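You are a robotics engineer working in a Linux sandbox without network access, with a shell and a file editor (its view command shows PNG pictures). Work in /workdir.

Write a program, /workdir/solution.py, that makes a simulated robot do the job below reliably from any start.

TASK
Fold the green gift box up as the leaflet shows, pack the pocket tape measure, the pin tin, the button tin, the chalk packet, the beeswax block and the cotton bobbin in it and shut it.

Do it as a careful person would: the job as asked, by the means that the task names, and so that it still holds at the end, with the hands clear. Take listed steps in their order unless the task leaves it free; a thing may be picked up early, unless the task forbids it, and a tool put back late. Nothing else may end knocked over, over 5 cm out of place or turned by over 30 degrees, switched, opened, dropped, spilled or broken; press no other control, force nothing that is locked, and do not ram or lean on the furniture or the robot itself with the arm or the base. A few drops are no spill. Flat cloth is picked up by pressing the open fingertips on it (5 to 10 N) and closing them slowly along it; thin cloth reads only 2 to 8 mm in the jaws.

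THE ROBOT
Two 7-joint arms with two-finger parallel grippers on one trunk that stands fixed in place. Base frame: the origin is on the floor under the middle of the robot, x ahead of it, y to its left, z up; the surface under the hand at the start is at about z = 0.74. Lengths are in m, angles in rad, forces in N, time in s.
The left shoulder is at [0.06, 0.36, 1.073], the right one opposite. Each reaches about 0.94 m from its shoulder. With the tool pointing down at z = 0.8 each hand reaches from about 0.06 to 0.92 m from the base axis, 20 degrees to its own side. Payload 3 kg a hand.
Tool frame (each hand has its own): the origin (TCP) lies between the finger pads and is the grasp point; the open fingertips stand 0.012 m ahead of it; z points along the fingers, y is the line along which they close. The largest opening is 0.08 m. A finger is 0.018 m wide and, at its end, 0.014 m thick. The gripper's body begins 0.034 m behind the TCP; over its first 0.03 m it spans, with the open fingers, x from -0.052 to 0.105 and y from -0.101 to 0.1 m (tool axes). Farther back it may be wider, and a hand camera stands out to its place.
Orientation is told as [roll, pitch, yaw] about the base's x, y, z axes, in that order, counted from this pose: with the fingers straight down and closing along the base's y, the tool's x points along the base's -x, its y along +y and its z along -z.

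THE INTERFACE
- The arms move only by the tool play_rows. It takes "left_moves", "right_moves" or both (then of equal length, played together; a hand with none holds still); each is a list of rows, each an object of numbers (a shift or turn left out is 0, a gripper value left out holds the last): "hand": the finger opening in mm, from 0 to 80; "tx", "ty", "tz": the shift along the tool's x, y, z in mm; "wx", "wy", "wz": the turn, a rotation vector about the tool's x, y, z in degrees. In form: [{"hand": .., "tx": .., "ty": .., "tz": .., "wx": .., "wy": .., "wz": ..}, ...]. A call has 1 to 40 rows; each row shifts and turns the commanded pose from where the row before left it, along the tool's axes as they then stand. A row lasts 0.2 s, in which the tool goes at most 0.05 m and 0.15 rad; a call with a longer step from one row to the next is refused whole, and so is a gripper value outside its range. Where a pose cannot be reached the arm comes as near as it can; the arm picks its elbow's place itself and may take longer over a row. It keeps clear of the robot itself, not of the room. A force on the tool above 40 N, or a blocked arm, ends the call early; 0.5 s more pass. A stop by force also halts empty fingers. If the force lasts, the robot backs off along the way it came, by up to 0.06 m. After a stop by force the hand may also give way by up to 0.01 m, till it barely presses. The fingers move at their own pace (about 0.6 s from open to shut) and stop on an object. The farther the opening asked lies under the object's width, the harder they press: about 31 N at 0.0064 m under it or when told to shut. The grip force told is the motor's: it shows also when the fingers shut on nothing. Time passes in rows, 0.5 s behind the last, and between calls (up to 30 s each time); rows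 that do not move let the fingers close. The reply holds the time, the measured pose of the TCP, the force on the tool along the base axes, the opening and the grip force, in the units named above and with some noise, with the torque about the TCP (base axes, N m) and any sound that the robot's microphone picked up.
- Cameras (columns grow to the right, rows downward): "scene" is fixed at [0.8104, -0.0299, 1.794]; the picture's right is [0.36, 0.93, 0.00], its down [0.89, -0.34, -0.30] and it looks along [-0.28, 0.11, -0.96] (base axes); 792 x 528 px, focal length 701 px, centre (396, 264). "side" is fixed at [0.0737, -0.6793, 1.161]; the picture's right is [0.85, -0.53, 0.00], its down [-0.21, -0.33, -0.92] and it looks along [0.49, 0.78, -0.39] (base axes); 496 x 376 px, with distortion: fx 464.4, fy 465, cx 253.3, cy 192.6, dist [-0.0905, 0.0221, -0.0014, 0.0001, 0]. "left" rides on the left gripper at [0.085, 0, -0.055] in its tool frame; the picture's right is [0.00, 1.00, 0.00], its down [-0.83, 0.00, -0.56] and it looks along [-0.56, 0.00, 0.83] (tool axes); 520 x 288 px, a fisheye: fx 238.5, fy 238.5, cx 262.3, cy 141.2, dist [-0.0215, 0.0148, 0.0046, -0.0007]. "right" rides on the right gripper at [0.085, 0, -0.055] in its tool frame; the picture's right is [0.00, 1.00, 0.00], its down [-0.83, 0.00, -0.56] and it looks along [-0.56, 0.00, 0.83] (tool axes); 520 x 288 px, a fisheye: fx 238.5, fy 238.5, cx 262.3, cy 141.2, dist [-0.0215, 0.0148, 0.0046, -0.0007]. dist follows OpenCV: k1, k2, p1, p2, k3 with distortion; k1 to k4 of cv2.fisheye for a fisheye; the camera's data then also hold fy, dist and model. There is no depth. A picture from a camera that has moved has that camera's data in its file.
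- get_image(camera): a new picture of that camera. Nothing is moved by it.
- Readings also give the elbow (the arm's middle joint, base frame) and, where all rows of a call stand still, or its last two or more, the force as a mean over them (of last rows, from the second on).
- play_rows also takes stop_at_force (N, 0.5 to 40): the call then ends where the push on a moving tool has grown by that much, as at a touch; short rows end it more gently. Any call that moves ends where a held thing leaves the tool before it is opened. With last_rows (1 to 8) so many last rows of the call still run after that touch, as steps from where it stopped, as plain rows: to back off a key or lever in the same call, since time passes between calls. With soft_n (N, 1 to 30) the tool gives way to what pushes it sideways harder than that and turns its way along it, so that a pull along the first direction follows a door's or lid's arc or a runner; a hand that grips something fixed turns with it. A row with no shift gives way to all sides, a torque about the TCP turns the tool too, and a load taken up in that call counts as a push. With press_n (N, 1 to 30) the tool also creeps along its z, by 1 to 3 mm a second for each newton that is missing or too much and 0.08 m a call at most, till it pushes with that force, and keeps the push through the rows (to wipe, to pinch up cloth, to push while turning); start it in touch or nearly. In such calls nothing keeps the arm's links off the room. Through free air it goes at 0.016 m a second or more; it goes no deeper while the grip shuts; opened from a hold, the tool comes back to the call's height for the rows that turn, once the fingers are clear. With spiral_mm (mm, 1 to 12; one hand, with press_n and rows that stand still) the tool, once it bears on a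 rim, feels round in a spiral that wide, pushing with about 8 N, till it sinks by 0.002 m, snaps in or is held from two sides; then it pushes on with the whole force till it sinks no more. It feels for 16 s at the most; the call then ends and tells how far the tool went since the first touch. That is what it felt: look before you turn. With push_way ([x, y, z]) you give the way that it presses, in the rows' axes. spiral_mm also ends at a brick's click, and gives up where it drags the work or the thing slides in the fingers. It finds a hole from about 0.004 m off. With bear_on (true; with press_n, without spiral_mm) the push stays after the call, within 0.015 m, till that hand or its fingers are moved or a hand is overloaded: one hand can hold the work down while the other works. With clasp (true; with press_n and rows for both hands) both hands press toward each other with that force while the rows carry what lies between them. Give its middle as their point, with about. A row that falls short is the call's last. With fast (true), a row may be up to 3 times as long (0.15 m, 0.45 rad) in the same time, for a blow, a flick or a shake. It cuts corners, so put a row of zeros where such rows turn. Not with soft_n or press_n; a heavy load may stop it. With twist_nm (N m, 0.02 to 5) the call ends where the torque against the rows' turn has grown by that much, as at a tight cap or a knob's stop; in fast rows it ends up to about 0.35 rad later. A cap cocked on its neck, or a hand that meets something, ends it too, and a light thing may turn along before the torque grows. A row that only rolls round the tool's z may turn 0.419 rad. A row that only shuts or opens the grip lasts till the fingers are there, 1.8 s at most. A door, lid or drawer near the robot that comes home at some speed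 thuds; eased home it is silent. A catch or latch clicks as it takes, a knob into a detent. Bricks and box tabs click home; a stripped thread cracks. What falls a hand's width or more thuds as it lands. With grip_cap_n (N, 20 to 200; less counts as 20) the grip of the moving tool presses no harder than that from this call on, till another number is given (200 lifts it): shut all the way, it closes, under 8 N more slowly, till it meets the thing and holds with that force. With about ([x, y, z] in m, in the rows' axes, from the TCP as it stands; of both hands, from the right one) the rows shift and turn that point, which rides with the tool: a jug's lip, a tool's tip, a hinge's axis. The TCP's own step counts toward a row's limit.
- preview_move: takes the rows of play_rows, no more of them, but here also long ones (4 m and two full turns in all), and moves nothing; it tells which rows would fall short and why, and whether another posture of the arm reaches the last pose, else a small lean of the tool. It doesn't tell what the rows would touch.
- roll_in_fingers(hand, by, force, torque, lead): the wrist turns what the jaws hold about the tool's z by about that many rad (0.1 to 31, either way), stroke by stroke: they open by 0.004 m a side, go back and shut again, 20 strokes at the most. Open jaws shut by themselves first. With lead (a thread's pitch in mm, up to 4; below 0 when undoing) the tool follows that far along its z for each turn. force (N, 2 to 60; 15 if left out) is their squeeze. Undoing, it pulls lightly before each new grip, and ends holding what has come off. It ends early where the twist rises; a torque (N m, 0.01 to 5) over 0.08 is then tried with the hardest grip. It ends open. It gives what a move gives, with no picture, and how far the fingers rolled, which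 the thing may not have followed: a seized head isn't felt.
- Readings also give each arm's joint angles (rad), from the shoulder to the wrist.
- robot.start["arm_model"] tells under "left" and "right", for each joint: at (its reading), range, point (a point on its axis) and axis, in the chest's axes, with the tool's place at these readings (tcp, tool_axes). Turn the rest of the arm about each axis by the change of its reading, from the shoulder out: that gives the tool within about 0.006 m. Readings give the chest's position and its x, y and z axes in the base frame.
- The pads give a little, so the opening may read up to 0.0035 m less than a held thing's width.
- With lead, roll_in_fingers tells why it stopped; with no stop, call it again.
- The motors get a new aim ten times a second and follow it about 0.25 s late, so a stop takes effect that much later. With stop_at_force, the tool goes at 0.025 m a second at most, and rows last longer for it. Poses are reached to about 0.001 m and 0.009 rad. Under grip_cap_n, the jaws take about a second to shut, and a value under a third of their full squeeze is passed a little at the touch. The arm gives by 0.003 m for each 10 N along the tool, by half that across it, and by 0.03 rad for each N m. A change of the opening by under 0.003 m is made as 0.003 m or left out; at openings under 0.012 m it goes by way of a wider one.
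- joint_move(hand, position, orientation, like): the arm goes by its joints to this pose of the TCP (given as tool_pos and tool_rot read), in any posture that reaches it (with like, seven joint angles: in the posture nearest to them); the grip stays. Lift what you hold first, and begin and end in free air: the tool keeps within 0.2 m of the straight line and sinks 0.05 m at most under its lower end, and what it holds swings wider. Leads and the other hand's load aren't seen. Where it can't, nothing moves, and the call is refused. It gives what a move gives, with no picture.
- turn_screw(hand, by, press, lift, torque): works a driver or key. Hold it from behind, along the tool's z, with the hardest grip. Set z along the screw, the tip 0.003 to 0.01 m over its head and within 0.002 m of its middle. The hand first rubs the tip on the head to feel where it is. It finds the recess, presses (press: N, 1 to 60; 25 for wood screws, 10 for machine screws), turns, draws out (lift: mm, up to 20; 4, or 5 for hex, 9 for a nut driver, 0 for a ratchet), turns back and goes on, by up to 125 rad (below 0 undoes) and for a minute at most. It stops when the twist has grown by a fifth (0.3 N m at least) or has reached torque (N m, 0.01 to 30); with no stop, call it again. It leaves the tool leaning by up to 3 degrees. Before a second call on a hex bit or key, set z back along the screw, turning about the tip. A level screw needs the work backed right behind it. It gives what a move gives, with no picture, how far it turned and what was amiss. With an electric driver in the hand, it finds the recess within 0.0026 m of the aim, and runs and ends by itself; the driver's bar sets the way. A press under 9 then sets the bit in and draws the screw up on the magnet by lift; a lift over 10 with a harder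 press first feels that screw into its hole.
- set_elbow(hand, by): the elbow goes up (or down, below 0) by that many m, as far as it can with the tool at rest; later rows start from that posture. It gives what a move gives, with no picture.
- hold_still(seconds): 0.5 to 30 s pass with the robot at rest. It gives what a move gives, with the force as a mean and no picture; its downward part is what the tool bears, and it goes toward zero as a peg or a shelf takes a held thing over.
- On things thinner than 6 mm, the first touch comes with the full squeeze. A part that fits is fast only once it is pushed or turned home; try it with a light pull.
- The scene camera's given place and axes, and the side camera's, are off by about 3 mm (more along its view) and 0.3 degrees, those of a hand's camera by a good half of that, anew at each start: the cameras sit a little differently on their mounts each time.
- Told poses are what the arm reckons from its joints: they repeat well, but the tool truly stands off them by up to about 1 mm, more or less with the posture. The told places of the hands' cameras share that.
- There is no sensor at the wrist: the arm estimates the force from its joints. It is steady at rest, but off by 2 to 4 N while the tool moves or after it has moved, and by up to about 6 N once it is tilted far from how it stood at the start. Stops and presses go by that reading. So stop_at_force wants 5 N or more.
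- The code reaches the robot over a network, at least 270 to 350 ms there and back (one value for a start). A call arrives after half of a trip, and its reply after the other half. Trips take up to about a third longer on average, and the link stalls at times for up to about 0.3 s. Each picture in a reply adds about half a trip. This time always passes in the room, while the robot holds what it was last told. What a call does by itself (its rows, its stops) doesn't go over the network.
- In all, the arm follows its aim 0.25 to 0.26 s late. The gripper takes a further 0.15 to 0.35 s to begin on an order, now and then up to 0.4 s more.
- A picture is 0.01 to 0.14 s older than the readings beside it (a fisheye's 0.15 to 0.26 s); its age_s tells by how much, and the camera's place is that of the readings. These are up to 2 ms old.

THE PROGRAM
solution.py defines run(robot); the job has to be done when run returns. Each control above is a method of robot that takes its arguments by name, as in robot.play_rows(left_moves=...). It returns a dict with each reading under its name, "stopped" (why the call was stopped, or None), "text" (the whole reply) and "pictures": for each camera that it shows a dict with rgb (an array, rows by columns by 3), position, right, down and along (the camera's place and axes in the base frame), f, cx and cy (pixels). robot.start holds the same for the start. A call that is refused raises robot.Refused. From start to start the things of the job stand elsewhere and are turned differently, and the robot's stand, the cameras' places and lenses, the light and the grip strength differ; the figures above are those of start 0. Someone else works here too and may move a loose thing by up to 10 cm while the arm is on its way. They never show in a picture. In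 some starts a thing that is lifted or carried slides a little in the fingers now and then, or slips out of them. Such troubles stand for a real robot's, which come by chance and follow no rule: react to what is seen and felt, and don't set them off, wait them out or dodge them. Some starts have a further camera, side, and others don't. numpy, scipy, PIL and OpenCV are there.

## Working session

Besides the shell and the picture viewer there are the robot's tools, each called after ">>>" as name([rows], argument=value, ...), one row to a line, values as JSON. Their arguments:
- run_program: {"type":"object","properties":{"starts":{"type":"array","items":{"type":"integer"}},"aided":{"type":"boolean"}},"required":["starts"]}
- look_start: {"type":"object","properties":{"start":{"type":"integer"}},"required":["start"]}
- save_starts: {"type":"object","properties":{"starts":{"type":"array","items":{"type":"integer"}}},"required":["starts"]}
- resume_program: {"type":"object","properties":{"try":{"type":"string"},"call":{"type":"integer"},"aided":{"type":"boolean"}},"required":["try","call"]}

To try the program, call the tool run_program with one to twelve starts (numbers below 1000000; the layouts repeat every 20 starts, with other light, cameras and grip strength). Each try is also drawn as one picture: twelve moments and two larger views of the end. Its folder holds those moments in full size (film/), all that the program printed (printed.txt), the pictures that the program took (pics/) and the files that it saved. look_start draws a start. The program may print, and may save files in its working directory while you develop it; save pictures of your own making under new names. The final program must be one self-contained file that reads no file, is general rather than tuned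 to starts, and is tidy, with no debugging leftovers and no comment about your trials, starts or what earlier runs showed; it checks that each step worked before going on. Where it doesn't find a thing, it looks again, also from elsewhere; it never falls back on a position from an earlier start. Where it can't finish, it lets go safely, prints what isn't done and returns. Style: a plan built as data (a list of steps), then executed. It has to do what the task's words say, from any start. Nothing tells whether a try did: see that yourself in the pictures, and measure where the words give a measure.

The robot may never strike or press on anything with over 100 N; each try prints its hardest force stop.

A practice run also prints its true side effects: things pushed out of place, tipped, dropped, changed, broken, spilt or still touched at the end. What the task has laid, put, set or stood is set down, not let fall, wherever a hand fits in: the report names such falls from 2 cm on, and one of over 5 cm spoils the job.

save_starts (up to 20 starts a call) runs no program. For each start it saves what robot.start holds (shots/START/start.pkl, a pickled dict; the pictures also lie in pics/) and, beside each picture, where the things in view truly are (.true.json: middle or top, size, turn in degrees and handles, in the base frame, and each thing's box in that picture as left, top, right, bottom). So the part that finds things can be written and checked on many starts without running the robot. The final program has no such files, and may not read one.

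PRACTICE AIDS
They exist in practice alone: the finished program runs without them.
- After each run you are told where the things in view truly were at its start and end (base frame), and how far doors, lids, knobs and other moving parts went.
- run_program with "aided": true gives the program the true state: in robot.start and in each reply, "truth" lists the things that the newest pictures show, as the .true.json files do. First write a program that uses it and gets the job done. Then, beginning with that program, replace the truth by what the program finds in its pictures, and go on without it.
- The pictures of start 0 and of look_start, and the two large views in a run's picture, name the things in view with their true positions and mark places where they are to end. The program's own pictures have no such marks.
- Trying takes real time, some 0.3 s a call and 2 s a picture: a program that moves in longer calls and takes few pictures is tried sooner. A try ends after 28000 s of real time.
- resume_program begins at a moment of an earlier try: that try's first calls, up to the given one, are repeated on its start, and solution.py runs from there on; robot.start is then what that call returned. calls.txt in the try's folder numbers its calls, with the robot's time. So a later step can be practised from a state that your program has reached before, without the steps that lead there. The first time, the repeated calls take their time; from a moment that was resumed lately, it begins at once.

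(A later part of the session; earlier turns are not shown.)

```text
raise the back wall: stopped in row 22 (right hand): the force on the tool passed its limit at 40 N (the readi
raise the back wall: the card is not where the fingers should bear on it
raise the back wall: the card is not where the fingers should bear on it
raise the back wall: the card is not where the fingers should bear on it
Not done from 15 raise the back wall

start 246: the program ran to its end; ended at 1473 s after 583 calls; force stops 8, the hardest at 40 N; side effects: none; picture: runs/087_start246/film.png
truly, at the start (base frame, m): green gift box middle [0.466, 0.037, 0.741], turned 12.0 degrees; pocket tape measure middle [0.6, -0.256, 0.749], turned 162.0 degrees; green gift box inside top [0.466, 0.039, 0.743], turned 12.0 degrees; pin tin middle [0.304, -0.157, 0.748], turned -22.0 degrees; button tin middle [0.35, -0.27, 0.749], turned 56.0 degrees; chalk packet middle [0.502, -0.253, 0.748], turned 55.0 degrees; beeswax block middle [0.417, -0.348, 0.749], turned 55.0 degrees; cotton bobbin middle [0.514, -0.385, 0.749], turned 59.0 degrees; green gift box left side middle [0.352, 0.013, 0.741], turned to 0.0 degrees (shut 90.0, open 0.0); green gift box back wall middle [0.444, 0.142, 0.741], turned to -0.0 degrees (shut 90.0, open 0.0); green gift box left back ear middle [0.33, 0.117, 0.741], turned to 0.0 degrees (shut 90.0, open 0.0); green gift box front wall middle [0.489, -0.067, 0.741], turned to -0.0 degrees (shut 90.0, open 0.0); green gift box left front ear middle [0.375, -0.092, 0.741], turned to -0.0 degrees (shut 90.0, open 0.0); green gift box wall top middle [0.495, -0.095, 0.741], turned to -0.0 degrees (shut 90.0, open 0.0); green gift box right side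 middle [0.581, 0.062, 0.741], turned to 0.0 degrees (shut 90.0, open 0.0); green gift box inner wall middle [0.501, -0.122, 0.741], turned to -0.0 degrees (shut 90.0, open 0.0)
truly, at the end (base frame, m): green gift box middle [0.461, -0.08, 0.741], turned 5.0 degrees; pocket tape measure middle [0.413, -0.112, 0.752], turned 158.0 degrees; green gift box inside top [0.461, -0.078, 0.743], turned 5.0 degrees; pin tin middle [0.4, -0.045, 0.751], turned 95.0 degrees; button tin middle [0.515, -0.107, 0.752], turned 66.0 degrees; chalk packet middle [0.511, -0.037, 0.751], turned 95.0 degrees; beeswax block middle [0.453, -0.038, 0.752], turned 95.0 degrees; cotton bobbin middle [0.462, -0.1, 0.752], turned 56.0 degrees; green gift box wall top middle [0.468, -0.158, 0.791], turned to 94.2 degrees (shut 90.0, open 0.0); green gift box front wall middle [0.469, -0.161, 0.767], turned to 89.5 degrees (shut 90.0, open 0.0); green gift box inner wall middle [0.468, -0.154, 0.766], turned to 85.0 degrees (shut 90.0, open 0.0); green gift box lid flap middle [0.468, -0.15, 0.764], turned to 84.8 degrees (shut 90.0, open 0.0); green gift box left front ear middle [0.406, -0.164, 0.767], turned to 89.6 degrees (shut 90.0, open 0.0); green gift box right front ear middle [0.53, -0.152, 0.767], turned to 89.6 degrees (shut 90.0, open 0.0); green gift box lid middle [0.46, -0.073, 0.788], turned to 94.8 degrees (shut 90.0, open 0.0); green gift box left lid wing middle [0.377, -0.083, 0.769], turned to 97.9 degrees (shut 90.0, open 0.0)
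truly, parts that move: green gift box left side turns from 90 (shut) to 0 (open) degrees: 0 at the start, 0 to 139.1 on the way, 89.7 at the end; green gift box back wall turns from 90 (shut) to 0 (open) degrees: -0 at the start, -0.1 to 90.5 on the way, 87.7 at the end; green gift box left back ear turns from 90 (shut) to 0 (open) degrees: 0 at the start, -6.8 to 145.9 on the way, 89.4 at the end; green gift box front wall turns from 90 (shut) to 0 (open) degrees: -0 at the start, -0 to 92.7 on the way, 89.5 at the end; green gift box left front ear turns from 90 (shut) to 0 (open) degrees: -0 at the start, -6.7 to 140.9 on the way, 89.6 at the end; green gift box wall top turns from 90 (shut) to 0 (open) degrees: -0 at the start, -0 to 97.2 on the way, 94.2 at the end; green gift box right side turns from 90 (shut) to 0 (open) degrees: 0 at the start, 0 to 140.4 on the way, 89.7 at the end; green gift box inner wall turns from 90 (shut) to 0 (open) degrees: -0 at the start, -0 to 107.8 on the way, 85 at the end
start the near side: stopped in row 9 (right hand): the force on the tool passed its limit at 40 N (the readin
fold the front wall over the ears: stopped in row 9 (right hand): the force on the tool passed its limit at 40
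start the flap: stopped in row 10 (left hand): the force on the tool passed its limit at 40 N (the readings ar
start the flap: stopped in row 11 (left hand): the force on the tool passed its limit at 40 N (the readings ar
start the flap: stopped in row 9 (left hand): the force on the tool passed its limit at 40 N (the readings are
raise the back wall: the back wall does not rise
raise the back wall: stopped in row 4 (left hand): the force on the tool passed its limit at 40 N (the reading
done

start 248: the program ran to its end; ended at 586 s after 239 calls; force stops 1, the hardest at 40 N; side effects: none; picture: runs/087_start248/film.png
truly, at the start (base frame, m): green gift box middle [0.39, 0.113, 0.741], turned 7.0 degrees; pocket tape measure middle [0.475, -0.134, 0.749], turned 127.0 degrees; green gift box inside top [0.389, 0.115, 0.743], turned 7.0 degrees; pin tin middle [0.318, -0.18, 0.748], turned -145.0 degrees; button tin middle [0.539, -0.347, 0.749], turned 169.0 degrees; chalk packet middle [0.567, -0.261, 0.748], turned -68.0 degrees; beeswax block middle [0.568, -0.111, 0.749], turned -63.0 degrees; cotton bobbin middle [0.379, -0.286, 0.749], turned 94.0 degrees; green gift box right side middle [0.505, 0.128, 0.741], turned to 0.0 degrees (shut 90.0, open 0.0); green gift box right back ear middle [0.492, 0.233, 0.741], turned to 0.0 degrees (shut 90.0, open 0.0); green gift box right front ear middle [0.519, 0.021, 0.741], turned to -0.0 degrees (shut 90.0, open 0.0); green gift box back wall middle [0.376, 0.219, 0.741], turned to -0.0 degrees (shut 90.0, open 0.0); green gift box front wall middle [0.403, 0.007, 0.741], turned to -0.0 degrees (shut 90.0, open 0.0); green gift box right lid wing middle [0.469, 0.336, 0.741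], turned to 0.0 degrees (shut 90.0, open 0.0); green gift box wall top middle [0.406, -0.021, 0.741], turned to -0.0 degrees (shut 90.0, open 0.0); leaflet middle [0.862, 0.079, 0.873], turned -102.0 degrees
truly, at the end (base frame, m): green gift box middle [0.405, 0.121, 0.742], turned 8.0 degrees; pocket tape measure middle [0.475, -0.134, 0.749], turned 127.0 degrees; green gift box inside top [0.405, 0.123, 0.743], turned 8.0 degrees; pin tin middle [0.318, -0.18, 0.748], turned -145.0 degrees; button tin middle [0.539, -0.347, 0.749], turned 169.0 degrees; chalk packet middle [0.567, -0.261, 0.748], turned -68.0 degrees; beeswax block middle [0.568, -0.111, 0.749], turned -63.0 degrees; cotton bobbin middle [0.379, -0.286, 0.749], turned 94.0 degrees; green gift box lid flap middle [0.361, 0.423, 0.742], turned to 0.1 degrees (shut 90.0, open 0.0); green gift box right lid wing middle [0.48, 0.346, 0.742], turned to 0.2 degrees (shut 90.0, open 0.0); green gift box lid middle [0.375, 0.327, 0.741], turned to -0.0 degrees (shut 90.0, open 0.0); green gift box wall top middle [0.417, 0.043, 0.792], turned to 84.8 degrees (shut 90.0, open 0.0); green gift box front wall middle [0.417, 0.04, 0.767], turned to 89.4 degrees (shut 90.0, open 0.0); green gift box left lid wing middle [0.269, 0.315, 0.742], turned to 0.2 degrees (shut 90.0, open 0.0); green gift box inner wall middle [0.416, 0.047, 0.768], turned to 94.3 degrees (shut 90.0, open 0.0); green gift box left front ear middle [0.355, 0.034, 0.767], turned to 89.6 degrees (shut 90.0, open 0.0)
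truly, parts that move: green gift box right side turns from 90 (shut) to 0 (open) degrees: 0 at the start, 0 to 140.1 on the way, 89 at the end; green gift box right back ear turns from 90 (shut) to 0 (open) degrees: 0 at the start, -8.4 to 142.3 on the way, 82.5 at the end; green gift box right front ear turns from 90 (shut) to 0 (open) degrees: -0 at the start, -8.2 to 139 on the way, 89.6 at the end; green gift box back wall turns from 90 (shut) to 0 (open) degrees: -0 at the start, -0.6 to -0 on the way, -0 at the end; green gift box front wall turns from 90 (shut) to 0 (open) degrees: -0 at the start, -0 to 91.1 on the way, 89.4 at the end; green gift box right lid wing turns from 90 (shut) to 0 (open) degrees: 0 at the start, 0 to 0.2 on the way, 0.2 at the end; green gift box wall top turns from 90 (shut) to 0 (open) degrees: -0 at the start, -0 to 96.7 on the way, 84.8 at the end; green gift box lid flap turns from 90 (shut) to 0 (open) degrees: 0 at the start, 0 to 0.1 on the way, 0.1 at the end
start the near side: stopped in row 11 (right hand): the force on the tool passed its limit at 40 N (the readi
crease the near wing: the right hand falls short of its pose
crease the near wing: the right hand falls short of its pose
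crease the near wing: the right hand falls short of its pose
crease the near wing: the right hand falls short of its pose
Not done from 12 crease the near wing

start 249: the program ran to its end; ended at 917 s after 380 calls; force stops 0; side effects: none; picture: runs/087_start249/film.png
truly, at the start (base frame, m): green gift box middle [0.563, 0.165, 0.741], turned 25.0 degrees; pocket tape measure middle [0.691, -0.119, 0.749], turned -133.0 degrees; green gift box inside top [0.562, 0.166, 0.743], turned 25.0 degrees; pin tin middle [0.457, -0.047, 0.748], turned 125.0 degrees; button tin middle [0.612, -0.18, 0.749], turned 175.0 degrees; chalk packet middle [0.463, -0.325, 0.748], turned -8.0 degrees; beeswax block middle [0.49, -0.18, 0.749], turned 165.0 degrees; cotton bobbin middle [0.816, -0.227, 0.749], turned -116.0 degrees; green gift box back wall middle [0.519, 0.262, 0.741], turned to -0.0 degrees (shut 90.0, open 0.0); green gift box right side middle [0.669, 0.213, 0.741], turned to 0.0 degrees (shut 90.0, open 0.0); green gift box front wall middle [0.608, 0.067, 0.741], turned to -0.0 degrees (shut 90.0, open 0.0); green gift box left side middle [0.457, 0.116, 0.741], turned to 0.0 degrees (shut 90.0, open 0.0); green gift box right back ear middle [0.625, 0.31, 0.741], turned to 0.0 degrees (shut 90.0, open 0.0); green gift box wall top middle [0.62, 0.042, 0.741], turned to -0.0 degrees (shut 90.0, open 0.0); green gift box left back ear middle [0.413, 0.212, 0.741], turned to 0.0 degrees (shut 90.0, open 0.0); green gift box right front ear middle [0.714, 0.115, 0.741], turned to -0.0 degrees (shut 90.0, open 0.0)
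truly, at the end (base frame, m): green gift box middle [0.494, 0.123, 0.741], turned -2.0 degrees; pocket tape measure middle [0.441, 0.095, 0.752], turned -137.0 degrees; green gift box inside top [0.494, 0.125, 0.743], turned -2.0 degrees; pin tin middle [0.437, 0.161, 0.751], turned 88.0 degrees; button tin middle [0.545, 0.087, 0.752], turned 171.0 degrees; chalk packet middle [0.549, 0.16, 0.751], turned 88.0 degrees; beeswax block middle [0.492, 0.166, 0.752], turned -93.0 degrees; cotton bobbin middle [0.491, 0.102, 0.752], turned -123.0 degrees; green gift box wall top middle [0.491, 0.044, 0.792], turned to 87.0 degrees (shut 90.0, open 0.0); green gift box front wall middle [0.491, 0.041, 0.767], turned to 89.4 degrees (shut 90.0, open 0.0); green gift box lid flap middle [0.491, 0.053, 0.769], turned to 86.5 degrees (shut 90.0, open 0.0); green gift box inner wall middle [0.491, 0.048, 0.767], turned to 92.2 degrees (shut 90.0, open 0.0); green gift box left front ear middle [0.429, 0.047, 0.767], turned to 89.6 degrees (shut 90.0, open 0.0); green gift box right front ear middle [0.553, 0.042, 0.767], turned to 89.6 degrees (shut 90.0, open 0.0); green gift box lid middle [0.494, 0.13, 0.791], turned to 93.2 degrees (shut 90.0, open 0.0); green gift box left lid wing middle [0.407, 0.131, 0.771], turned to 89.9 degrees (shut 90.0, open 0.0)
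truly, parts that move: green gift box back wall turns from 90 (shut) to 0 (open) degrees: -0 at the start, -1.7 to 90.5 on the way, 87.5 at the end; green gift box right side turns from 90 (shut) to 0 (open) degrees: 0 at the start, 0 to 140.1 on the way, 89.4 at the end; green gift box front wall turns from 90 (shut) to 0 (open) degrees: -0 at the start, -0 to 91.1 on the way, 89.4 at the end; green gift box left side turns from 90 (shut) to 0 (open) degrees: 0 at the start, 0 to 140.2 on the way, 89.4 at the end; green gift box right back ear turns from 90 (shut) to 0 (open) degrees: 0 at the start, -8.5 to 143.9 on the way, 89.5 at the end; green gift box wall top turns from 90 (shut) to 0 (open) degrees: -0 at the start, -0 to 97.1 on the way, 87 at the end; green gift box left back ear turns from 90 (shut) to 0 (open) degrees: 0 at the start, -8.6 to 145.1 on the way, 89.5 at the end; green gift box right front ear turns from 90 (shut) to 0 (open) degrees: -0 at the start, -8.2 to 139.3 on the way, 89.6 at the end
done

start 252: the program ran to its end; ended at 886 s after 362 calls; force stops 1, the hardest at 40 N; side effects: none; picture: runs/087_start252/film.png
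truly, at the start (base frame, m): green gift box middle [0.486, 0.119, 0.741], turned 23.0 degrees; pocket tape measure middle [0.473, -0.342, 0.749], turned 171.0 degrees; green gift box inside top [0.485, 0.121, 0.743], turned 23.0 degrees; pin tin middle [0.544, -0.194, 0.748], turned 56.0 degrees; button tin middle [0.7, -0.092, 0.749], turned -128.0 degrees; chalk packet middle [0.332, -0.248, 0.748], turned 45.0 degrees; beeswax block middle [0.586, -0.337, 0.749], turned -23.0 degrees; cotton bobbin middle [0.407, -0.249, 0.749], turned -127.0 degrees; green gift box front wall middle [0.527, 0.021, 0.741], turned to -0.0 degrees (shut 90.0, open 0.0); green gift box right side middle [0.593, 0.165, 0.741], turned to 0.0 degrees (shut 90.0, open 0.0); green gift box wall top middle [0.538, -0.005, 0.741], turned to -0.0 degrees (shut 90.0, open 0.0); green gift box back wall middle [0.444, 0.218, 0.741], turned to -0.0 degrees (shut 90.0, open 0.0); green gift box right front ear middle [0.635, 0.066, 0.741], turned to -0.0 degrees (shut 90.0, open 0.0); green gift box left side middle [0.378, 0.074, 0.741], turned to 0.0 degrees (shut 90.0, open 0.0); green gift box inner wall middle [0.549, -0.031, 0.741], turned to -0.0 degrees (shut 90.0, open 0.0); green gift box right back ear middle [0.552, 0.263, 0.741], turned to 0.0 degrees (shut 90.0, open 0.0)
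truly, at the end (base frame, m): green gift box middle [0.508, 0.114, 0.741], turned 2.0 degrees; pocket tape measure middle [0.455, 0.085, 0.752], turned 174.0 degrees; green gift box inside top [0.508, 0.115, 0.743], turned 2.0 degrees; pin tin middle [0.448, 0.147, 0.751], turned 92.0 degrees; button tin middle [0.56, 0.082, 0.752], turned -115.0 degrees; chalk packet middle [0.561, 0.154, 0.751], turned 92.0 degrees; beeswax block middle [0.503, 0.157, 0.752], turned 92.0 degrees; cotton bobbin middle [0.508, 0.095, 0.752], turned -124.0 degrees; green gift box wall top middle [0.511, 0.035, 0.791], turned to 90.7 degrees (shut 90.0, open 0.0); green gift box front wall middle [0.511, 0.032, 0.767], turned to 89.4 degrees (shut 90.0, open 0.0); green gift box lid flap middle [0.51, 0.043, 0.768], turned to 86.4 degrees (shut 90.0, open 0.0); green gift box inner wall middle [0.51, 0.039, 0.767], turned to 88.5 degrees (shut 90.0, open 0.0); green gift box left front ear middle [0.448, 0.033, 0.767], turned to 89.6 degrees (shut 90.0, open 0.0); green gift box right front ear middle [0.573, 0.037, 0.767], turned to 89.6 degrees (shut 90.0, open 0.0); green gift box lid middle [0.508, 0.121, 0.79], turned to 93.3 degrees (shut 90.0, open 0.0); green gift box left lid wing middle [0.424, 0.115, 0.771], turned to 98.9 degrees (shut 90.0, open 0.0)
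truly, parts that move: green gift box front wall turns from 90 (shut) to 0 (open) degrees: -0 at the start, -0 to 91.6 on the way, 89.4 at the end; green gift box right side turns from 90 (shut) to 0 (open) degrees: 0 at the start, 0 to 140 on the way, 89.4 at the end; green gift box wall top turns from 90 (shut) to 0 (open) degrees: -0 at the start, -0 to 96.7 on the way, 90.7 at the end; green gift box back wall turns from 90 (shut) to 0 (open) degrees: -0 at the start, -0.9 to 90.5 on the way, 87.6 at the end; green gift box right front ear turns from 90 (shut) to 0 (open) degrees: -0 at the start, -8 to 140.2 on the way, 89.6 at the end; green gift box left side turns from 90 (shut) to 0 (open) degrees: 0 at the start, 0 to 140.9 on the way, 89.4 at the end; green gift box inner wall turns from 90 (shut) to 0 (open) degrees: -0 at the start, -0 to 107.2 on the way, 88.5 at the end; green gift box right back ear turns from 90 (shut) to 0 (open) degrees: 0 at the start, -8.3 to 143.4 on the way, 89.4 at the end
done

start 253: the program ran to its end; ended at 988 s after 413 calls; force stops 1, the hardest at 40 N; side effects: none; picture: runs/087_start253/film.png
truly, at the start (base frame, m): green gift box middle [0.602, 0.271, 0.741], turned 30.0 degrees; pocket tape measure middle [0.636, -0.077, 0.749], turned 81.0 degrees; green gift box inside top [0.601, 0.272, 0.743], turned 30.0 degrees; pin tin middle [0.776, -0.123, 0.748], turned 25.0 degrees; button tin middle [0.561, -0.007, 0.749], turned 72.0 degrees; chalk packet middle [0.719, 0.041, 0.748], turned -55.0 degrees; beeswax block middle [0.819, -0.049, 0.749], turned 16.0 degrees; cotton bobbin middle [0.691, -0.161, 0.749], turned -66.0 degrees; green gift box left side middle [0.501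, 0.212, 0.741], turned to 0.0 degrees (shut 90.0, open 0.0); green gift box left back ear middle [0.448, 0.304, 0.741], turned to 0.0 degrees (shut 90.0, open 0.0); green gift box back wall middle [0.548, 0.363, 0.741], turned to -0.0 degrees (shut 90.0, open 0.0); green gift box left front ear middle [0.555, 0.119, 0.741], turned to -0.0 degrees (shut 90.0, open 0.0); green gift box front wall middle [0.656, 0.178, 0.741], turned to -0.0 degrees (shut 90.0, open 0.0); green gift box wall top middle [0.67, 0.154, 0.741], turned to -0.0 degrees (shut 90.0, open 0.0); green gift box left lid wing middle [0.403, 0.4, 0.741], turned to 0.0 degrees (shut 90.0, open 0.0); green gift box lid middle [0.497, 0.451, 0.741], turned to -0.0 degrees (shut 90.0, open 0.0)
truly, at the end (base frame, m): green gift box middle [0.535, 0.132, 0.741], turned 8.0 degrees; pocket tape measure middle [0.488, 0.097, 0.752], turned 87.0 degrees; green gift box inside top [0.535, 0.134, 0.743], turned 8.0 degrees; pin tin middle [0.473, 0.16, 0.751], turned 98.0 degrees; button tin middle [0.592, 0.108, 0.752], turned 79.0 degrees; chalk packet middle [0.585, 0.175, 0.751], turned -82.0 degrees; beeswax block middle [0.527, 0.173, 0.752], turned 98.0 degrees; cotton bobbin middle [0.538, 0.112, 0.752], turned -71.0 degrees; green gift box wall top middle [0.546, 0.054, 0.792], turned to 89.5 degrees (shut 90.0, open 0.0); green gift box front wall middle [0.546, 0.051, 0.767], turned to 89.4 degrees (shut 90.0, open 0.0); green gift box lid flap middle [0.544, 0.062, 0.769], turned to 86.5 degrees (shut 90.0, open 0.0); green gift box inner wall middle [0.545, 0.058, 0.767], turned to 89.7 degrees (shut 90.0, open 0.0); green gift box left front ear middle [0.484, 0.046, 0.767], turned to 89.6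 degrees (shut 90.0, open 0.0); green gift box right front ear middle [0.608, 0.063, 0.767], turned to 89.6 degrees (shut 90.0, open 0.0); green gift box lid middle [0.534, 0.139, 0.791], turned to 93.2 degrees (shut 90.0, open 0.0); green gift box left lid wing middle [0.449, 0.125, 0.771], turned to 90.1 degrees (shut 90.0, open 0.0)
truly, parts that move: green gift box left side turns from 90 (shut) to 0 (open) degrees: 0 at the start, 0 to 138 on the way, 89.4 at the end; green gift box left back ear turns from 90 (shut) to 0 (open) degrees: 0 at the start, -5.1 to 146 on the way, 89.4 at the end; green gift box back wall turns from 90 (shut) to 0 (open) degrees: -0 at the start, -0.4 to 90.5 on the way, 87.5 at the end; green gift box left front ear turns from 90 (shut) to 0 (open) degrees: -0 at the start, -4.9 to 139.9 on the way, 89.6 at the end; green gift box front wall turns from 90 (shut) to 0 (open) degrees: -0 at the start, -0 to 92.6 on the way, 89.4 at the end; green gift box wall top turns from 90 (shut) to 0 (open) degrees: -0 at the start, -0 to 97.3 on the way, 89.5 at the end; green gift box left lid wing turns from 90 (shut) to 0 (open) degrees: 0 at the start, -1 to 153.9 on the way, 90.1 at the end; green gift box lid turns from 90 (shut) to 0 (open) degrees: -0 at the start, -0 to 93.2 on the way, 93.2 at the end
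done

start 254: the program ran to its end; ended at 963 s after 384 calls; force stops 1, the hardest at 40 N; side effects: none; picture: runs/087_start254/film.png
truly, at the start (base frame, m): green gift box middle [0.477, 0.194, 0.741], turned 17.0 degrees; pocket tape measure middle [0.49, -0.076, 0.749], turned 9.0 degrees; green gift box inside top [0.476, 0.196, 0.743], turned 17.0 degrees; pin tin middle [0.363, -0.185, 0.748], turned -119.0 degrees; button tin middle [0.372, -0.08, 0.749], turned -42.0 degrees; chalk packet middle [0.455, -0.274, 0.748], turned 79.0 degrees; beeswax block middle [0.541, -0.203, 0.749], turned -65.0 degrees; cotton bobbin middle [0.578, -0.102, 0.749], turned -93.0 degrees; leaflet middle [0.814, 0.26, 0.873], turned -100.0 degrees; green gift box right side middle [0.588, 0.228, 0.741], turned to 0.0 degrees (shut 90.0, open 0.0); green gift box right back ear middle [0.557, 0.33, 0.741], turned to 0.0 degrees (shut 90.0, open 0.0); green gift box right front ear middle [0.619, 0.126, 0.741], turned to -0.0 degrees (shut 90.0, open 0.0); green gift box back wall middle [0.445, 0.296, 0.741], turned to -0.0 degrees (shut 90.0, open 0.0); green gift box right lid wing middle [0.516, 0.428, 0.741], turned to 0.0 degrees (shut 90.0, open 0.0); green gift box front wall middle [0.508, 0.092, 0.741], turned to -0.0 degrees (shut 90.0, open 0.0); green gift box wall top middle [0.516, 0.065, 0.741], turned to -0.0 degrees (shut 90.0, open 0.0)
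truly, at the end (base frame, m): green gift box middle [0.441, 0.16, 0.741], turned 2.0 degrees; pocket tape measure middle [0.391, 0.13, 0.752], turned 11.0 degrees; green gift box inside top [0.441, 0.162, 0.743], turned 2.0 degrees; pin tin middle [0.382, 0.196, 0.751], turned -88.0 degrees; button tin middle [0.496, 0.132, 0.752], turned -44.0 degrees; chalk packet middle [0.495, 0.2, 0.751], turned 92.0 degrees; beeswax block middle [0.439, 0.202, 0.752], turned -88.0 degrees; cotton bobbin middle [0.444, 0.14, 0.752], turned -98.0 degrees; green gift box wall top middle [0.444, 0.082, 0.792], turned to 85.6 degrees (shut 90.0, open 0.0); green gift box front wall middle [0.444, 0.078, 0.767], turned to 89.4 degrees (shut 90.0, open 0.0); green gift box inner wall middle [0.444, 0.085, 0.767], turned to 93.6 degrees (shut 90.0, open 0.0); green gift box lid flap middle [0.444, 0.09, 0.766], turned to 85.5 degrees (shut 90.0, open 0.0); green gift box right front ear middle [0.506, 0.084, 0.767], turned to 89.6 degrees (shut 90.0, open 0.0); green gift box left front ear middle [0.381, 0.08, 0.767], turned to 89.6 degrees (shut 90.0, open 0.0); green gift box lid middle [0.441, 0.167, 0.789], turned to 94.2 degrees (shut 90.0, open 0.0); green gift box left lid wing middle [0.357, 0.162, 0.77], turned to 97.8 degrees (shut 90.0, open 0.0)
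truly, parts that move: green gift box right side turns from 90 (shut) to 0 (open) degrees: 0 at the start, 0 to 139.7 on the way, 89.6 at the end; green gift box right back ear turns from 90 (shut) to 0 (open) degrees: 0 at the start, -7.6 to 142.8 on the way, 89.6 at the end; green gift box right front ear turns from 90 (shut) to 0 (open) degrees: -0 at the start, -7.3 to 139.2 on the way, 89.6 at the end; green gift box back wall turns from 90 (shut) to 0 (open) degrees: -0 at the start, -0.1 to 90.5 on the way, 87.6 at the end; green gift box right lid wing turns from 90 (shut) to 0 (open) degrees: 0 at the start, 0 to 155.3 on the way, 91 at the end; green gift box front wall turns from 90 (shut) to 0 (open) degrees: -0 at the start, -0 to 91.9 on the way, 89.4 at the end; green gift box wall top turns from 90 (shut) to 0 (open) degrees: -0 at the start, -0 to 97 on the way, 85.6 at the end; green gift box lid turns from 90 (shut) to 0 (open) degrees: 0 at the start, 0 to 94.2 on the way, 94.2 at the end
start the near side: stopped in row 8 (left hand): the force on the tool passed its limit at 40 N (the reading
done

start 256: the program ran to its end; ended at 990 s after 397 calls; force stops 0; side effects: none; picture: runs/087_start256/film.png
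truly, at the start (base frame, m): green gift box middle [0.509, 0.208, 0.741], turned 19.0 degrees; pocket tape measure middle [0.35, -0.023, 0.749], turned -114.0 degrees; green gift box inside top [0.509, 0.209, 0.743], turned 19.0 degrees; pin tin middle [0.459, -0.241, 0.748], turned -135.0 degrees; button tin middle [0.349, -0.13, 0.749], turned 118.0 degrees; chalk packet middle [0.636, -0.178, 0.748], turned 127.0 degrees; beeswax block middle [0.524, -0.093, 0.749], turned -106.0 degrees; cotton bobbin middle [0.442, -0.161, 0.749], turned 69.0 degrees; green gift box front wall middle [0.544, 0.107, 0.741], turned to -0.0 degrees (shut 90.0, open 0.0); green gift box wall top middle [0.553, 0.08, 0.741], turned to -0.0 degrees (shut 90.0, open 0.0); green gift box left side middle [0.399, 0.17, 0.741], turned to 0.0 degrees (shut 90.0, open 0.0); green gift box inner wall middle [0.562, 0.053, 0.741], turned to -0.0 degrees (shut 90.0, open 0.0); green gift box left front ear middle [0.434, 0.068, 0.741], turned to -0.0 degrees (shut 90.0, open 0.0); green gift box right side middle [0.62, 0.246, 0.741], turned to 0.0 degrees (shut 90.0, open 0.0); green gift box right front ear middle [0.654, 0.144, 0.741], turned to -0.0 degrees (shut 90.0, open 0.0); green gift box back wall middle [0.475, 0.309, 0.741], turned to -0.0 degrees (shut 90.0, open 0.0)
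truly, at the end (base frame, m): green gift box middle [0.439, 0.137, 0.741], turned 3.0 degrees; pocket tape measure middle [0.391, 0.108, 0.752], turned -113.0 degrees; green gift box inside top [0.439, 0.139, 0.743], turned 3.0 degrees; pin tin middle [0.381, 0.171, 0.751], turned -87.0 degrees; button tin middle [0.495, 0.11, 0.752], turned 120.0 degrees; chalk packet middle [0.494, 0.177, 0.751], turned -87.0 degrees; beeswax block middle [0.436, 0.178, 0.752], turned -86.0 degrees; cotton bobbin middle [0.44, 0.117, 0.752], turned 64.0 degrees; green gift box wall top middle [0.443, 0.058, 0.792], turned to 83.0 degrees (shut 90.0, open 0.0); green gift box front wall middle [0.443, 0.055, 0.767], turned to 89.5 degrees (shut 90.0, open 0.0); green gift box inner wall middle [0.443, 0.062, 0.768], turned to 96.1 degrees (shut 90.0, open 0.0); green gift box lid flap middle [0.443, 0.067, 0.767], turned to 86.2 degrees (shut 90.0, open 0.0); green gift box right front ear middle [0.506, 0.062, 0.767], turned to 89.6 degrees (shut 90.0, open 0.0); green gift box left front ear middle [0.381, 0.055, 0.767], turned to 89.6 degrees (shut 90.0, open 0.0); green gift box lid middle [0.439, 0.144, 0.79], turned to 93.6 degrees (shut 90.0, open 0.0); green gift box left lid wing middle [0.355, 0.137, 0.771], turned to 98.0 degrees (shut 90.0, open 0.0)
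truly, parts that move: green gift box front wall turns from 90 (shut) to 0 (open) degrees: -0 at the start, -0 to 92.9 on the way, 89.5 at the end; green gift box wall top turns from 90 (shut) to 0 (open) degrees: -0 at the start, -0 to 97.1 on the way, 83 at the end; green gift box left side turns from 90 (shut) to 0 (open) degrees: 0 at the start, 0 to 140.3 on the way, 89.4 at the end; green gift box inner wall turns from 90 (shut) to 0 (open) degrees: -0 at the start, -0 to 105.1 on the way, 96.1 at the end; green gift box left front ear turns from 90 (shut) to 0 (open) degrees: -0 at the start, -8.6 to 137.4 on the way, 89.6 at the end; green gift box right side turns from 90 (shut) to 0 (open) degrees: 0 at the start, 0 to 138.4 on the way, 89.5 at the end; green gift box right front ear turns from 90 (shut) to 0 (open) degrees: -0 at the start, -5.6 to 139.1 on the way, 89.6 at the end; green gift box back wall turns from 90 (shut) to 0 (open) degrees: -0 at the start, -1.4 to 90.5 on the way, 87.7 at the end
done

start 257: the program ran to its end; ended at 922 s after 376 calls; force stops 1, the hardest at 40 N; side effects: none; picture: runs/087_start257/film.png
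truly, at the start (base frame, m): green gift box middle [0.465, 0.271, 0.741], turned -9.0 degrees; pocket tape measure middle [0.713, -0.114, 0.749], turned -101.0 degrees; green gift box inside top [0.465, 0.272, 0.743], turned -9.0 degrees; pin tin middle [0.597, 0.062, 0.748], turned -83.0 degrees; button tin middle [0.535, -0.146, 0.749], turned -107.0 degrees; chalk packet middle [0.636, -0.05, 0.748], turned -146.0 degrees; beeswax block middle [0.721, 0.155, 0.749], turned -69.0 degrees; cotton bobbin middle [0.683, 0.023, 0.749], turned 108.0 degrees; green gift box right side middle [0.58, 0.253, 0.741], turned to 0.0 degrees (shut 90.0, open 0.0); green gift box front wall middle [0.449, 0.165, 0.741], turned to -0.0 degrees (shut 90.0, open 0.0); green gift box back wall middle [0.481, 0.376, 0.741], turned to -0.0 degrees (shut 90.0, open 0.0); green gift box right front ear middle [0.564, 0.147, 0.741], turned to -0.0 degrees (shut 90.0, open 0.0); green gift box wall top middle [0.445, 0.137, 0.741], turned to -0.0 degrees (shut 90.0, open 0.0); green gift box right back ear middle [0.596, 0.358, 0.741], turned to 0.0 degrees (shut 90.0, open 0.0); green gift box left side middle [0.349, 0.288, 0.741], turned to -0.0 degrees (shut 90.0, open 0.0); green gift box inner wall middle [0.44, 0.11, 0.741], turned to -0.0 degrees (shut 90.0, open 0.0)
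truly, at the end (base frame, m): green gift box middle [0.44, 0.142, 0.741], turned -3.0 degrees; pocket tape measure middle [0.387, 0.115, 0.752], turned -101.0 degrees; green gift box inside top [0.44, 0.144, 0.743], turned -3.0 degrees; pin tin middle [0.385, 0.181, 0.751], turned -93.0 degrees; button tin middle [0.493, 0.108, 0.752], turned -115.0 degrees; chalk packet middle [0.497, 0.178, 0.751], turned -93.0 degrees; beeswax block middle [0.442, 0.183, 0.752], turned -93.0 degrees; cotton bobbin middle [0.441, 0.121, 0.752], turned 108.0 degrees; green gift box wall top middle [0.437, 0.064, 0.792], turned to 83.8 degrees (shut 90.0, open 0.0); green gift box front wall middle [0.436, 0.06, 0.767], turned to 89.5 degrees (shut 90.0, open 0.0); green gift box inner wall middle [0.437, 0.068, 0.768], turned to 95.4 degrees (shut 90.0, open 0.0); green gift box lid flap middle [0.437, 0.072, 0.769], turned to 86.4 degrees (shut 90.0, open 0.0); green gift box right front ear middle [0.499, 0.061, 0.767], turned to 89.6 degrees (shut 90.0, open 0.0); green gift box left front ear middle [0.374, 0.067, 0.767], turned to 89.6 degrees (shut 90.0, open 0.0); green gift box lid middle [0.441, 0.149, 0.79], turned to 93.3 degrees (shut 90.0, open 0.0); green gift box right lid wing middle [0.527, 0.142, 0.771], turned to 91.8 degrees (shut 90.0, open 0.0)
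truly, parts that move: green gift box right side turns from 90 (shut) to 0 (open) degrees: 0 at the start, 0 to 139.3 on the way, 89.4 at the end; green gift box front wall turns from 90 (shut) to 0 (open) degrees: -0 at the start, -0 to 92.1 on the way, 89.5 at the end; green gift box back wall turns from 90 (shut) to 0 (open) degrees: -0 at the start, -0.3 to 90.5 on the way, 87.5 at the end; green gift box right front ear turns from 90 (shut) to 0 (open) degrees: -0 at the start, -6.7 to 138.8 on the way, 89.6 at the end; green gift box wall top turns from 90 (shut) to 0 (open) degrees: -0 at the start, -0 to 97.1 on the way, 83.8 at the end; green gift box right back ear turns from 90 (shut) to 0 (open) degrees: 0 at the start, -6.8 to 143.6 on the way, 89.5 at the end; green gift box left side turns from 90 (shut) to 0 (open) degrees: -0 at the start, -0 to 140.3 on the way, 89.4 at the end; green gift box inner wall turns from 90 (shut) to 0 (open) degrees: -0 at the start, -0 to 109.9 on the way, 95.4 at the end
done

start 259: the program ran to its end; ended at 819 s after 334 calls; force stops 1, the hardest at 40 N; side effects: none; picture: runs/087_start259/film.png
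truly, at the start (base frame, m): green gift box middle [0.464, 0.167, 0.741], turned 8.0 degrees; pocket tape measure middle [0.726, -0.172, 0.749], turned 46.0 degrees; green gift box inside top [0.463, 0.169, 0.743], turned 8.0 degrees; pin tin middle [0.515, -0.174, 0.748], turned 45.0 degrees; button tin middle [0.433, -0.128, 0.749], turned -39.0 degrees; chalk packet middle [0.51, -0.272, 0.748], turned 18.0 degrees; beeswax block middle [0.638, -0.265, 0.749], turned 69.0 degrees; cotton bobbin middle [0.624, -0.06, 0.749], turned 124.0 degrees; green gift box right side middle [0.579, 0.183, 0.741], turned to 0.0 degrees (shut 90.0, open 0.0); green gift box right front ear middle [0.594, 0.076, 0.741], turned to -0.0 degrees (shut 90.0, open 0.0); green gift box right back ear middle [0.564, 0.288, 0.741], turned to 0.0 degrees (shut 90.0, open 0.0); leaflet middle [0.926, 0.182, 0.873], turned -74.0 degrees; green gift box front wall middle [0.478, 0.061, 0.741], turned to -0.0 degrees (shut 90.0, open 0.0); green gift box inner wall middle [0.486, 0.006, 0.741], turned to -0.0 degrees (shut 90.0, open 0.0); green gift box wall top middle [0.482, 0.033, 0.741], turned to -0.0 degrees (shut 90.0, open 0.0); green gift box back wall middle [0.449, 0.273, 0.741], turned to -0.0 degrees (shut 90.0, open 0.0)
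truly, at the end (base frame, m): green gift box middle [0.477, 0.16, 0.741], turned 6.0 degrees; pocket tape measure middle [0.428, 0.126, 0.752], turned 42.0 degrees; green gift box inside top [0.477, 0.162, 0.743], turned 6.0 degrees; pin tin middle [0.416, 0.191, 0.751], turned 96.0 degrees; button tin middle [0.533, 0.134, 0.752], turned -44.0 degrees; chalk packet middle [0.529, 0.204, 0.751], turned 96.0 degrees; beeswax block middle [0.473, 0.201, 0.752], turned 96.0 degrees; cotton bobbin middle [0.48, 0.14, 0.752], turned 122.0 degrees; green gift box wall top middle [0.485, 0.082, 0.792], turned to 83.7 degrees (shut 90.0, open 0.0); green gift box front wall middle [0.485, 0.079, 0.767], turned to 89.5 degrees (shut 90.0, open 0.0); green gift box inner wall middle [0.485, 0.086, 0.768], turned to 95.5 degrees (shut 90.0, open 0.0); green gift box lid flap middle [0.484, 0.09, 0.766], turned to 85.4 degrees (shut 90.0, open 0.0); green gift box right front ear middle [0.547, 0.089, 0.767], turned to 89.6 degrees (shut 90.0, open 0.0); green gift box left front ear middle [0.423, 0.076, 0.767], turned to 89.6 degrees (shut 90.0, open 0.0); green gift box lid middle [0.476, 0.167, 0.789], turned to 94.4 degrees (shut 90.0, open 0.0); green gift box right lid wing middle [0.563, 0.174, 0.769], turned to 90.4 degrees (shut 90.0, open 0.0)
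truly, parts that move: green gift box right side turns from 90 (shut) to 0 (open) degrees: 0 at the start, 0 to 139.4 on the way, 89.6 at the end; green gift box right front ear turns from 90 (shut) to 0 (open) degrees: -0 at the start, -6.8 to 140.1 on the way, 89.6 at the end; green gift box right back ear turns from 90 (shut) to 0 (open) degrees: 0 at the start, -7.1 to 143.7 on the way, 89.6 at the end; green gift box front wall turns from 90 (shut) to 0 (open) degrees: -0 at the start, -0 to 91.9 on the way, 89.5 at the end; green gift box inner wall turns from 90 (shut) to 0 (open) degrees: -0 at the start, -0 to 100.9 on the way, 95.5 at the end; green gift box wall top turns from 90 (shut) to 0 (open) degrees: -0 at the start, -0 to 96.9 on the way, 83.7 at the end; green gift box back wall turns from 90 (shut) to 0 (open) degrees: -0 at the start, -0.5 to 90.5 on the way, 87.6 at the end; green gift box lid turns from 90 (shut) to 0 (open) degrees: 0 at the start, 0 to 94.4 on the way, 94.4 at the end
done
```

```bash
cd /workdir && ls && ls runs 2>/dev/null | tail -20; wc -l src/*.py
```

```text
__pycache__
dev
lg.py
mk.py
pics
runs
shots
solution.py
src
start0
tmp
085_start237
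085_start238
086_start222
086_start226
086_start227
086_start228
086_start230
086_start236
087_start240
087_start241
087_start245
087_start246
087_start248
087_start249
087_start252
087_start253
087_start254
087_start256
087_start257
087_start259
   51 src/p1_base.py
  125 src/p2_model.py
  216 src/p3_view.py
  105 src/p4_things.py
  171 src/p5_arms.py
  166 src/p6_job.py
  555 src/p7_steps.py
   76 src/p8_plan.py
 1465 total
```

```bash
cd /workdir && cat lg.py mk.py tmp/tr.py tmp/stops.py
```

```text
#!/usr/bin/env python
"""lg.py RUN [from step [to step]] : short log"""
import sys,glob,re
for d in sorted(glob.glob(f'/workdir/runs/{sys.argv[1]}*')):
    print('==',d[14:]); on=len(sys.argv)<3; o=''
    for l in open(d+'/log.txt'):
        l=l.rstrip()
        if l[0].isdigit():
            on=len(sys.argv)<3 or (int(l.split()[0])>=int(sys.argv[2]) and (len(sys.argv)<4 or int(l.split()[0])<=int(sys.argv[3])))
        if not on: continue
        l=re.sub(r'(force )?stops so far.*','',l); l=re.sub(r'hardest press.*','',l)
        if re.fullmatch(r'\s*! \d+\s*',l): continue
        l=re.sub(r'hand out of reach, approached as far as the arm can','OOR',l); l=re.sub(r'\(the readings.*','',l); l=re.sub(r'\bnp\.float64|array','',l)
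        if l.startswith('  look'):
            w=l.split(); keep=[x for x in w[3:] if not re.match(r'[a-zA-Z]+(-?\d+)/(-?\d+)$',x) or abs(eval(re.sub('[a-zA-Z]','',x).replace('/','-')))>3 or repr(re.match('[a-zA-Z]+',x)[0]) in l]
            o+=' |'+w[1]+w[2]+' '+' '.join(x for x in keep if x[0] not in "['"); continue
        o+='\n'+l[:190]
    print(o[1:])
#!/usr/bin/env python
"""mk.py final | mk.py [T] [stop=N] [RUN STEP]"""
import sys,glob,pickle,base64,py_compile
a=sys.argv[1:]; s=''.join(open(f).read() for f in sorted(glob.glob('/workdir/src/p*.py')))
if a!=['final']:
    stop=next((int(x[5:]) for x in a if x.startswith('stop=')),None); r=[x for x in a if x!='T' and not x.startswith('stop=')]; res=None
    if r:
        d=sorted(glob.glob(f'/workdir/runs/{r[0]}*'))[-1]; st=pickle.load(open(d+'/states.pkl','rb'))[int(r[1])]; res=base64.b64encode(pickle.dumps((int(r[1]),st))); print(d,'call',st['n'])
    s+=open('/workdir/dev/aid.py').read()+f"USE_TRUTH={'T' in a}\nSTOP={stop}\nRESUME={res!r}\n"
open('/workdir/solution.py','w').write(s); py_compile.compile('/workdir/solution.py',doraise=True)
import re,sys,glob
d=sorted(glob.glob(f'runs/{sys.argv[1]}*'))[-1]; a=int(sys.argv[2]); b=int(sys.argv[3]) if len(sys.argv)>3 and sys.argv[3].isdigit() else a
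st={int(l.split()[0]):int(re.search(r'call (\d+)',l)[1]) for l in open(d+'/log.txt') if l[0].isdigit()}
for l in open(d+'/trace.txt'):
    n=int(l.split()[0])
    if st[a]<n<=st.get(b+1,1e9):
        x=l.rstrip().split(' J')
        print(re.sub(r'\b(ns|fs|nfe|ffe|T|I)\d+ ','',x[0]), *([x[1]] if 'J' in sys.argv else []))
import re,glob,os,sys
for d in sorted(glob.glob(f'runs/{sys.argv[1]}_*')):
    if not os.path.exists(d+'/log.txt'): continue
    cur=None; tr={int(l.split()[0]):l for l in open(d+'/trace.txt')}
    for l in open(d+'/log.txt'):
        if l[0].isdigit(): cur=l.split()[0]
        elif '!' in l[:4] and ('stopped in' in l and 'limit' in l or 'blocked' in l):
            n=int(l.split()[1]); h='L' if 'left' in l[:45] else 'R'
            g=lambda n: re.search(h+r'\[\S+',tr[n])[0] if n in tr else ''
            print(d[5:8],d[-3:],'s',cur,n,re.search(r'row \d+',l)[0],'blocked' if 'blocked' in l else '',g(n-1),g(n))
```

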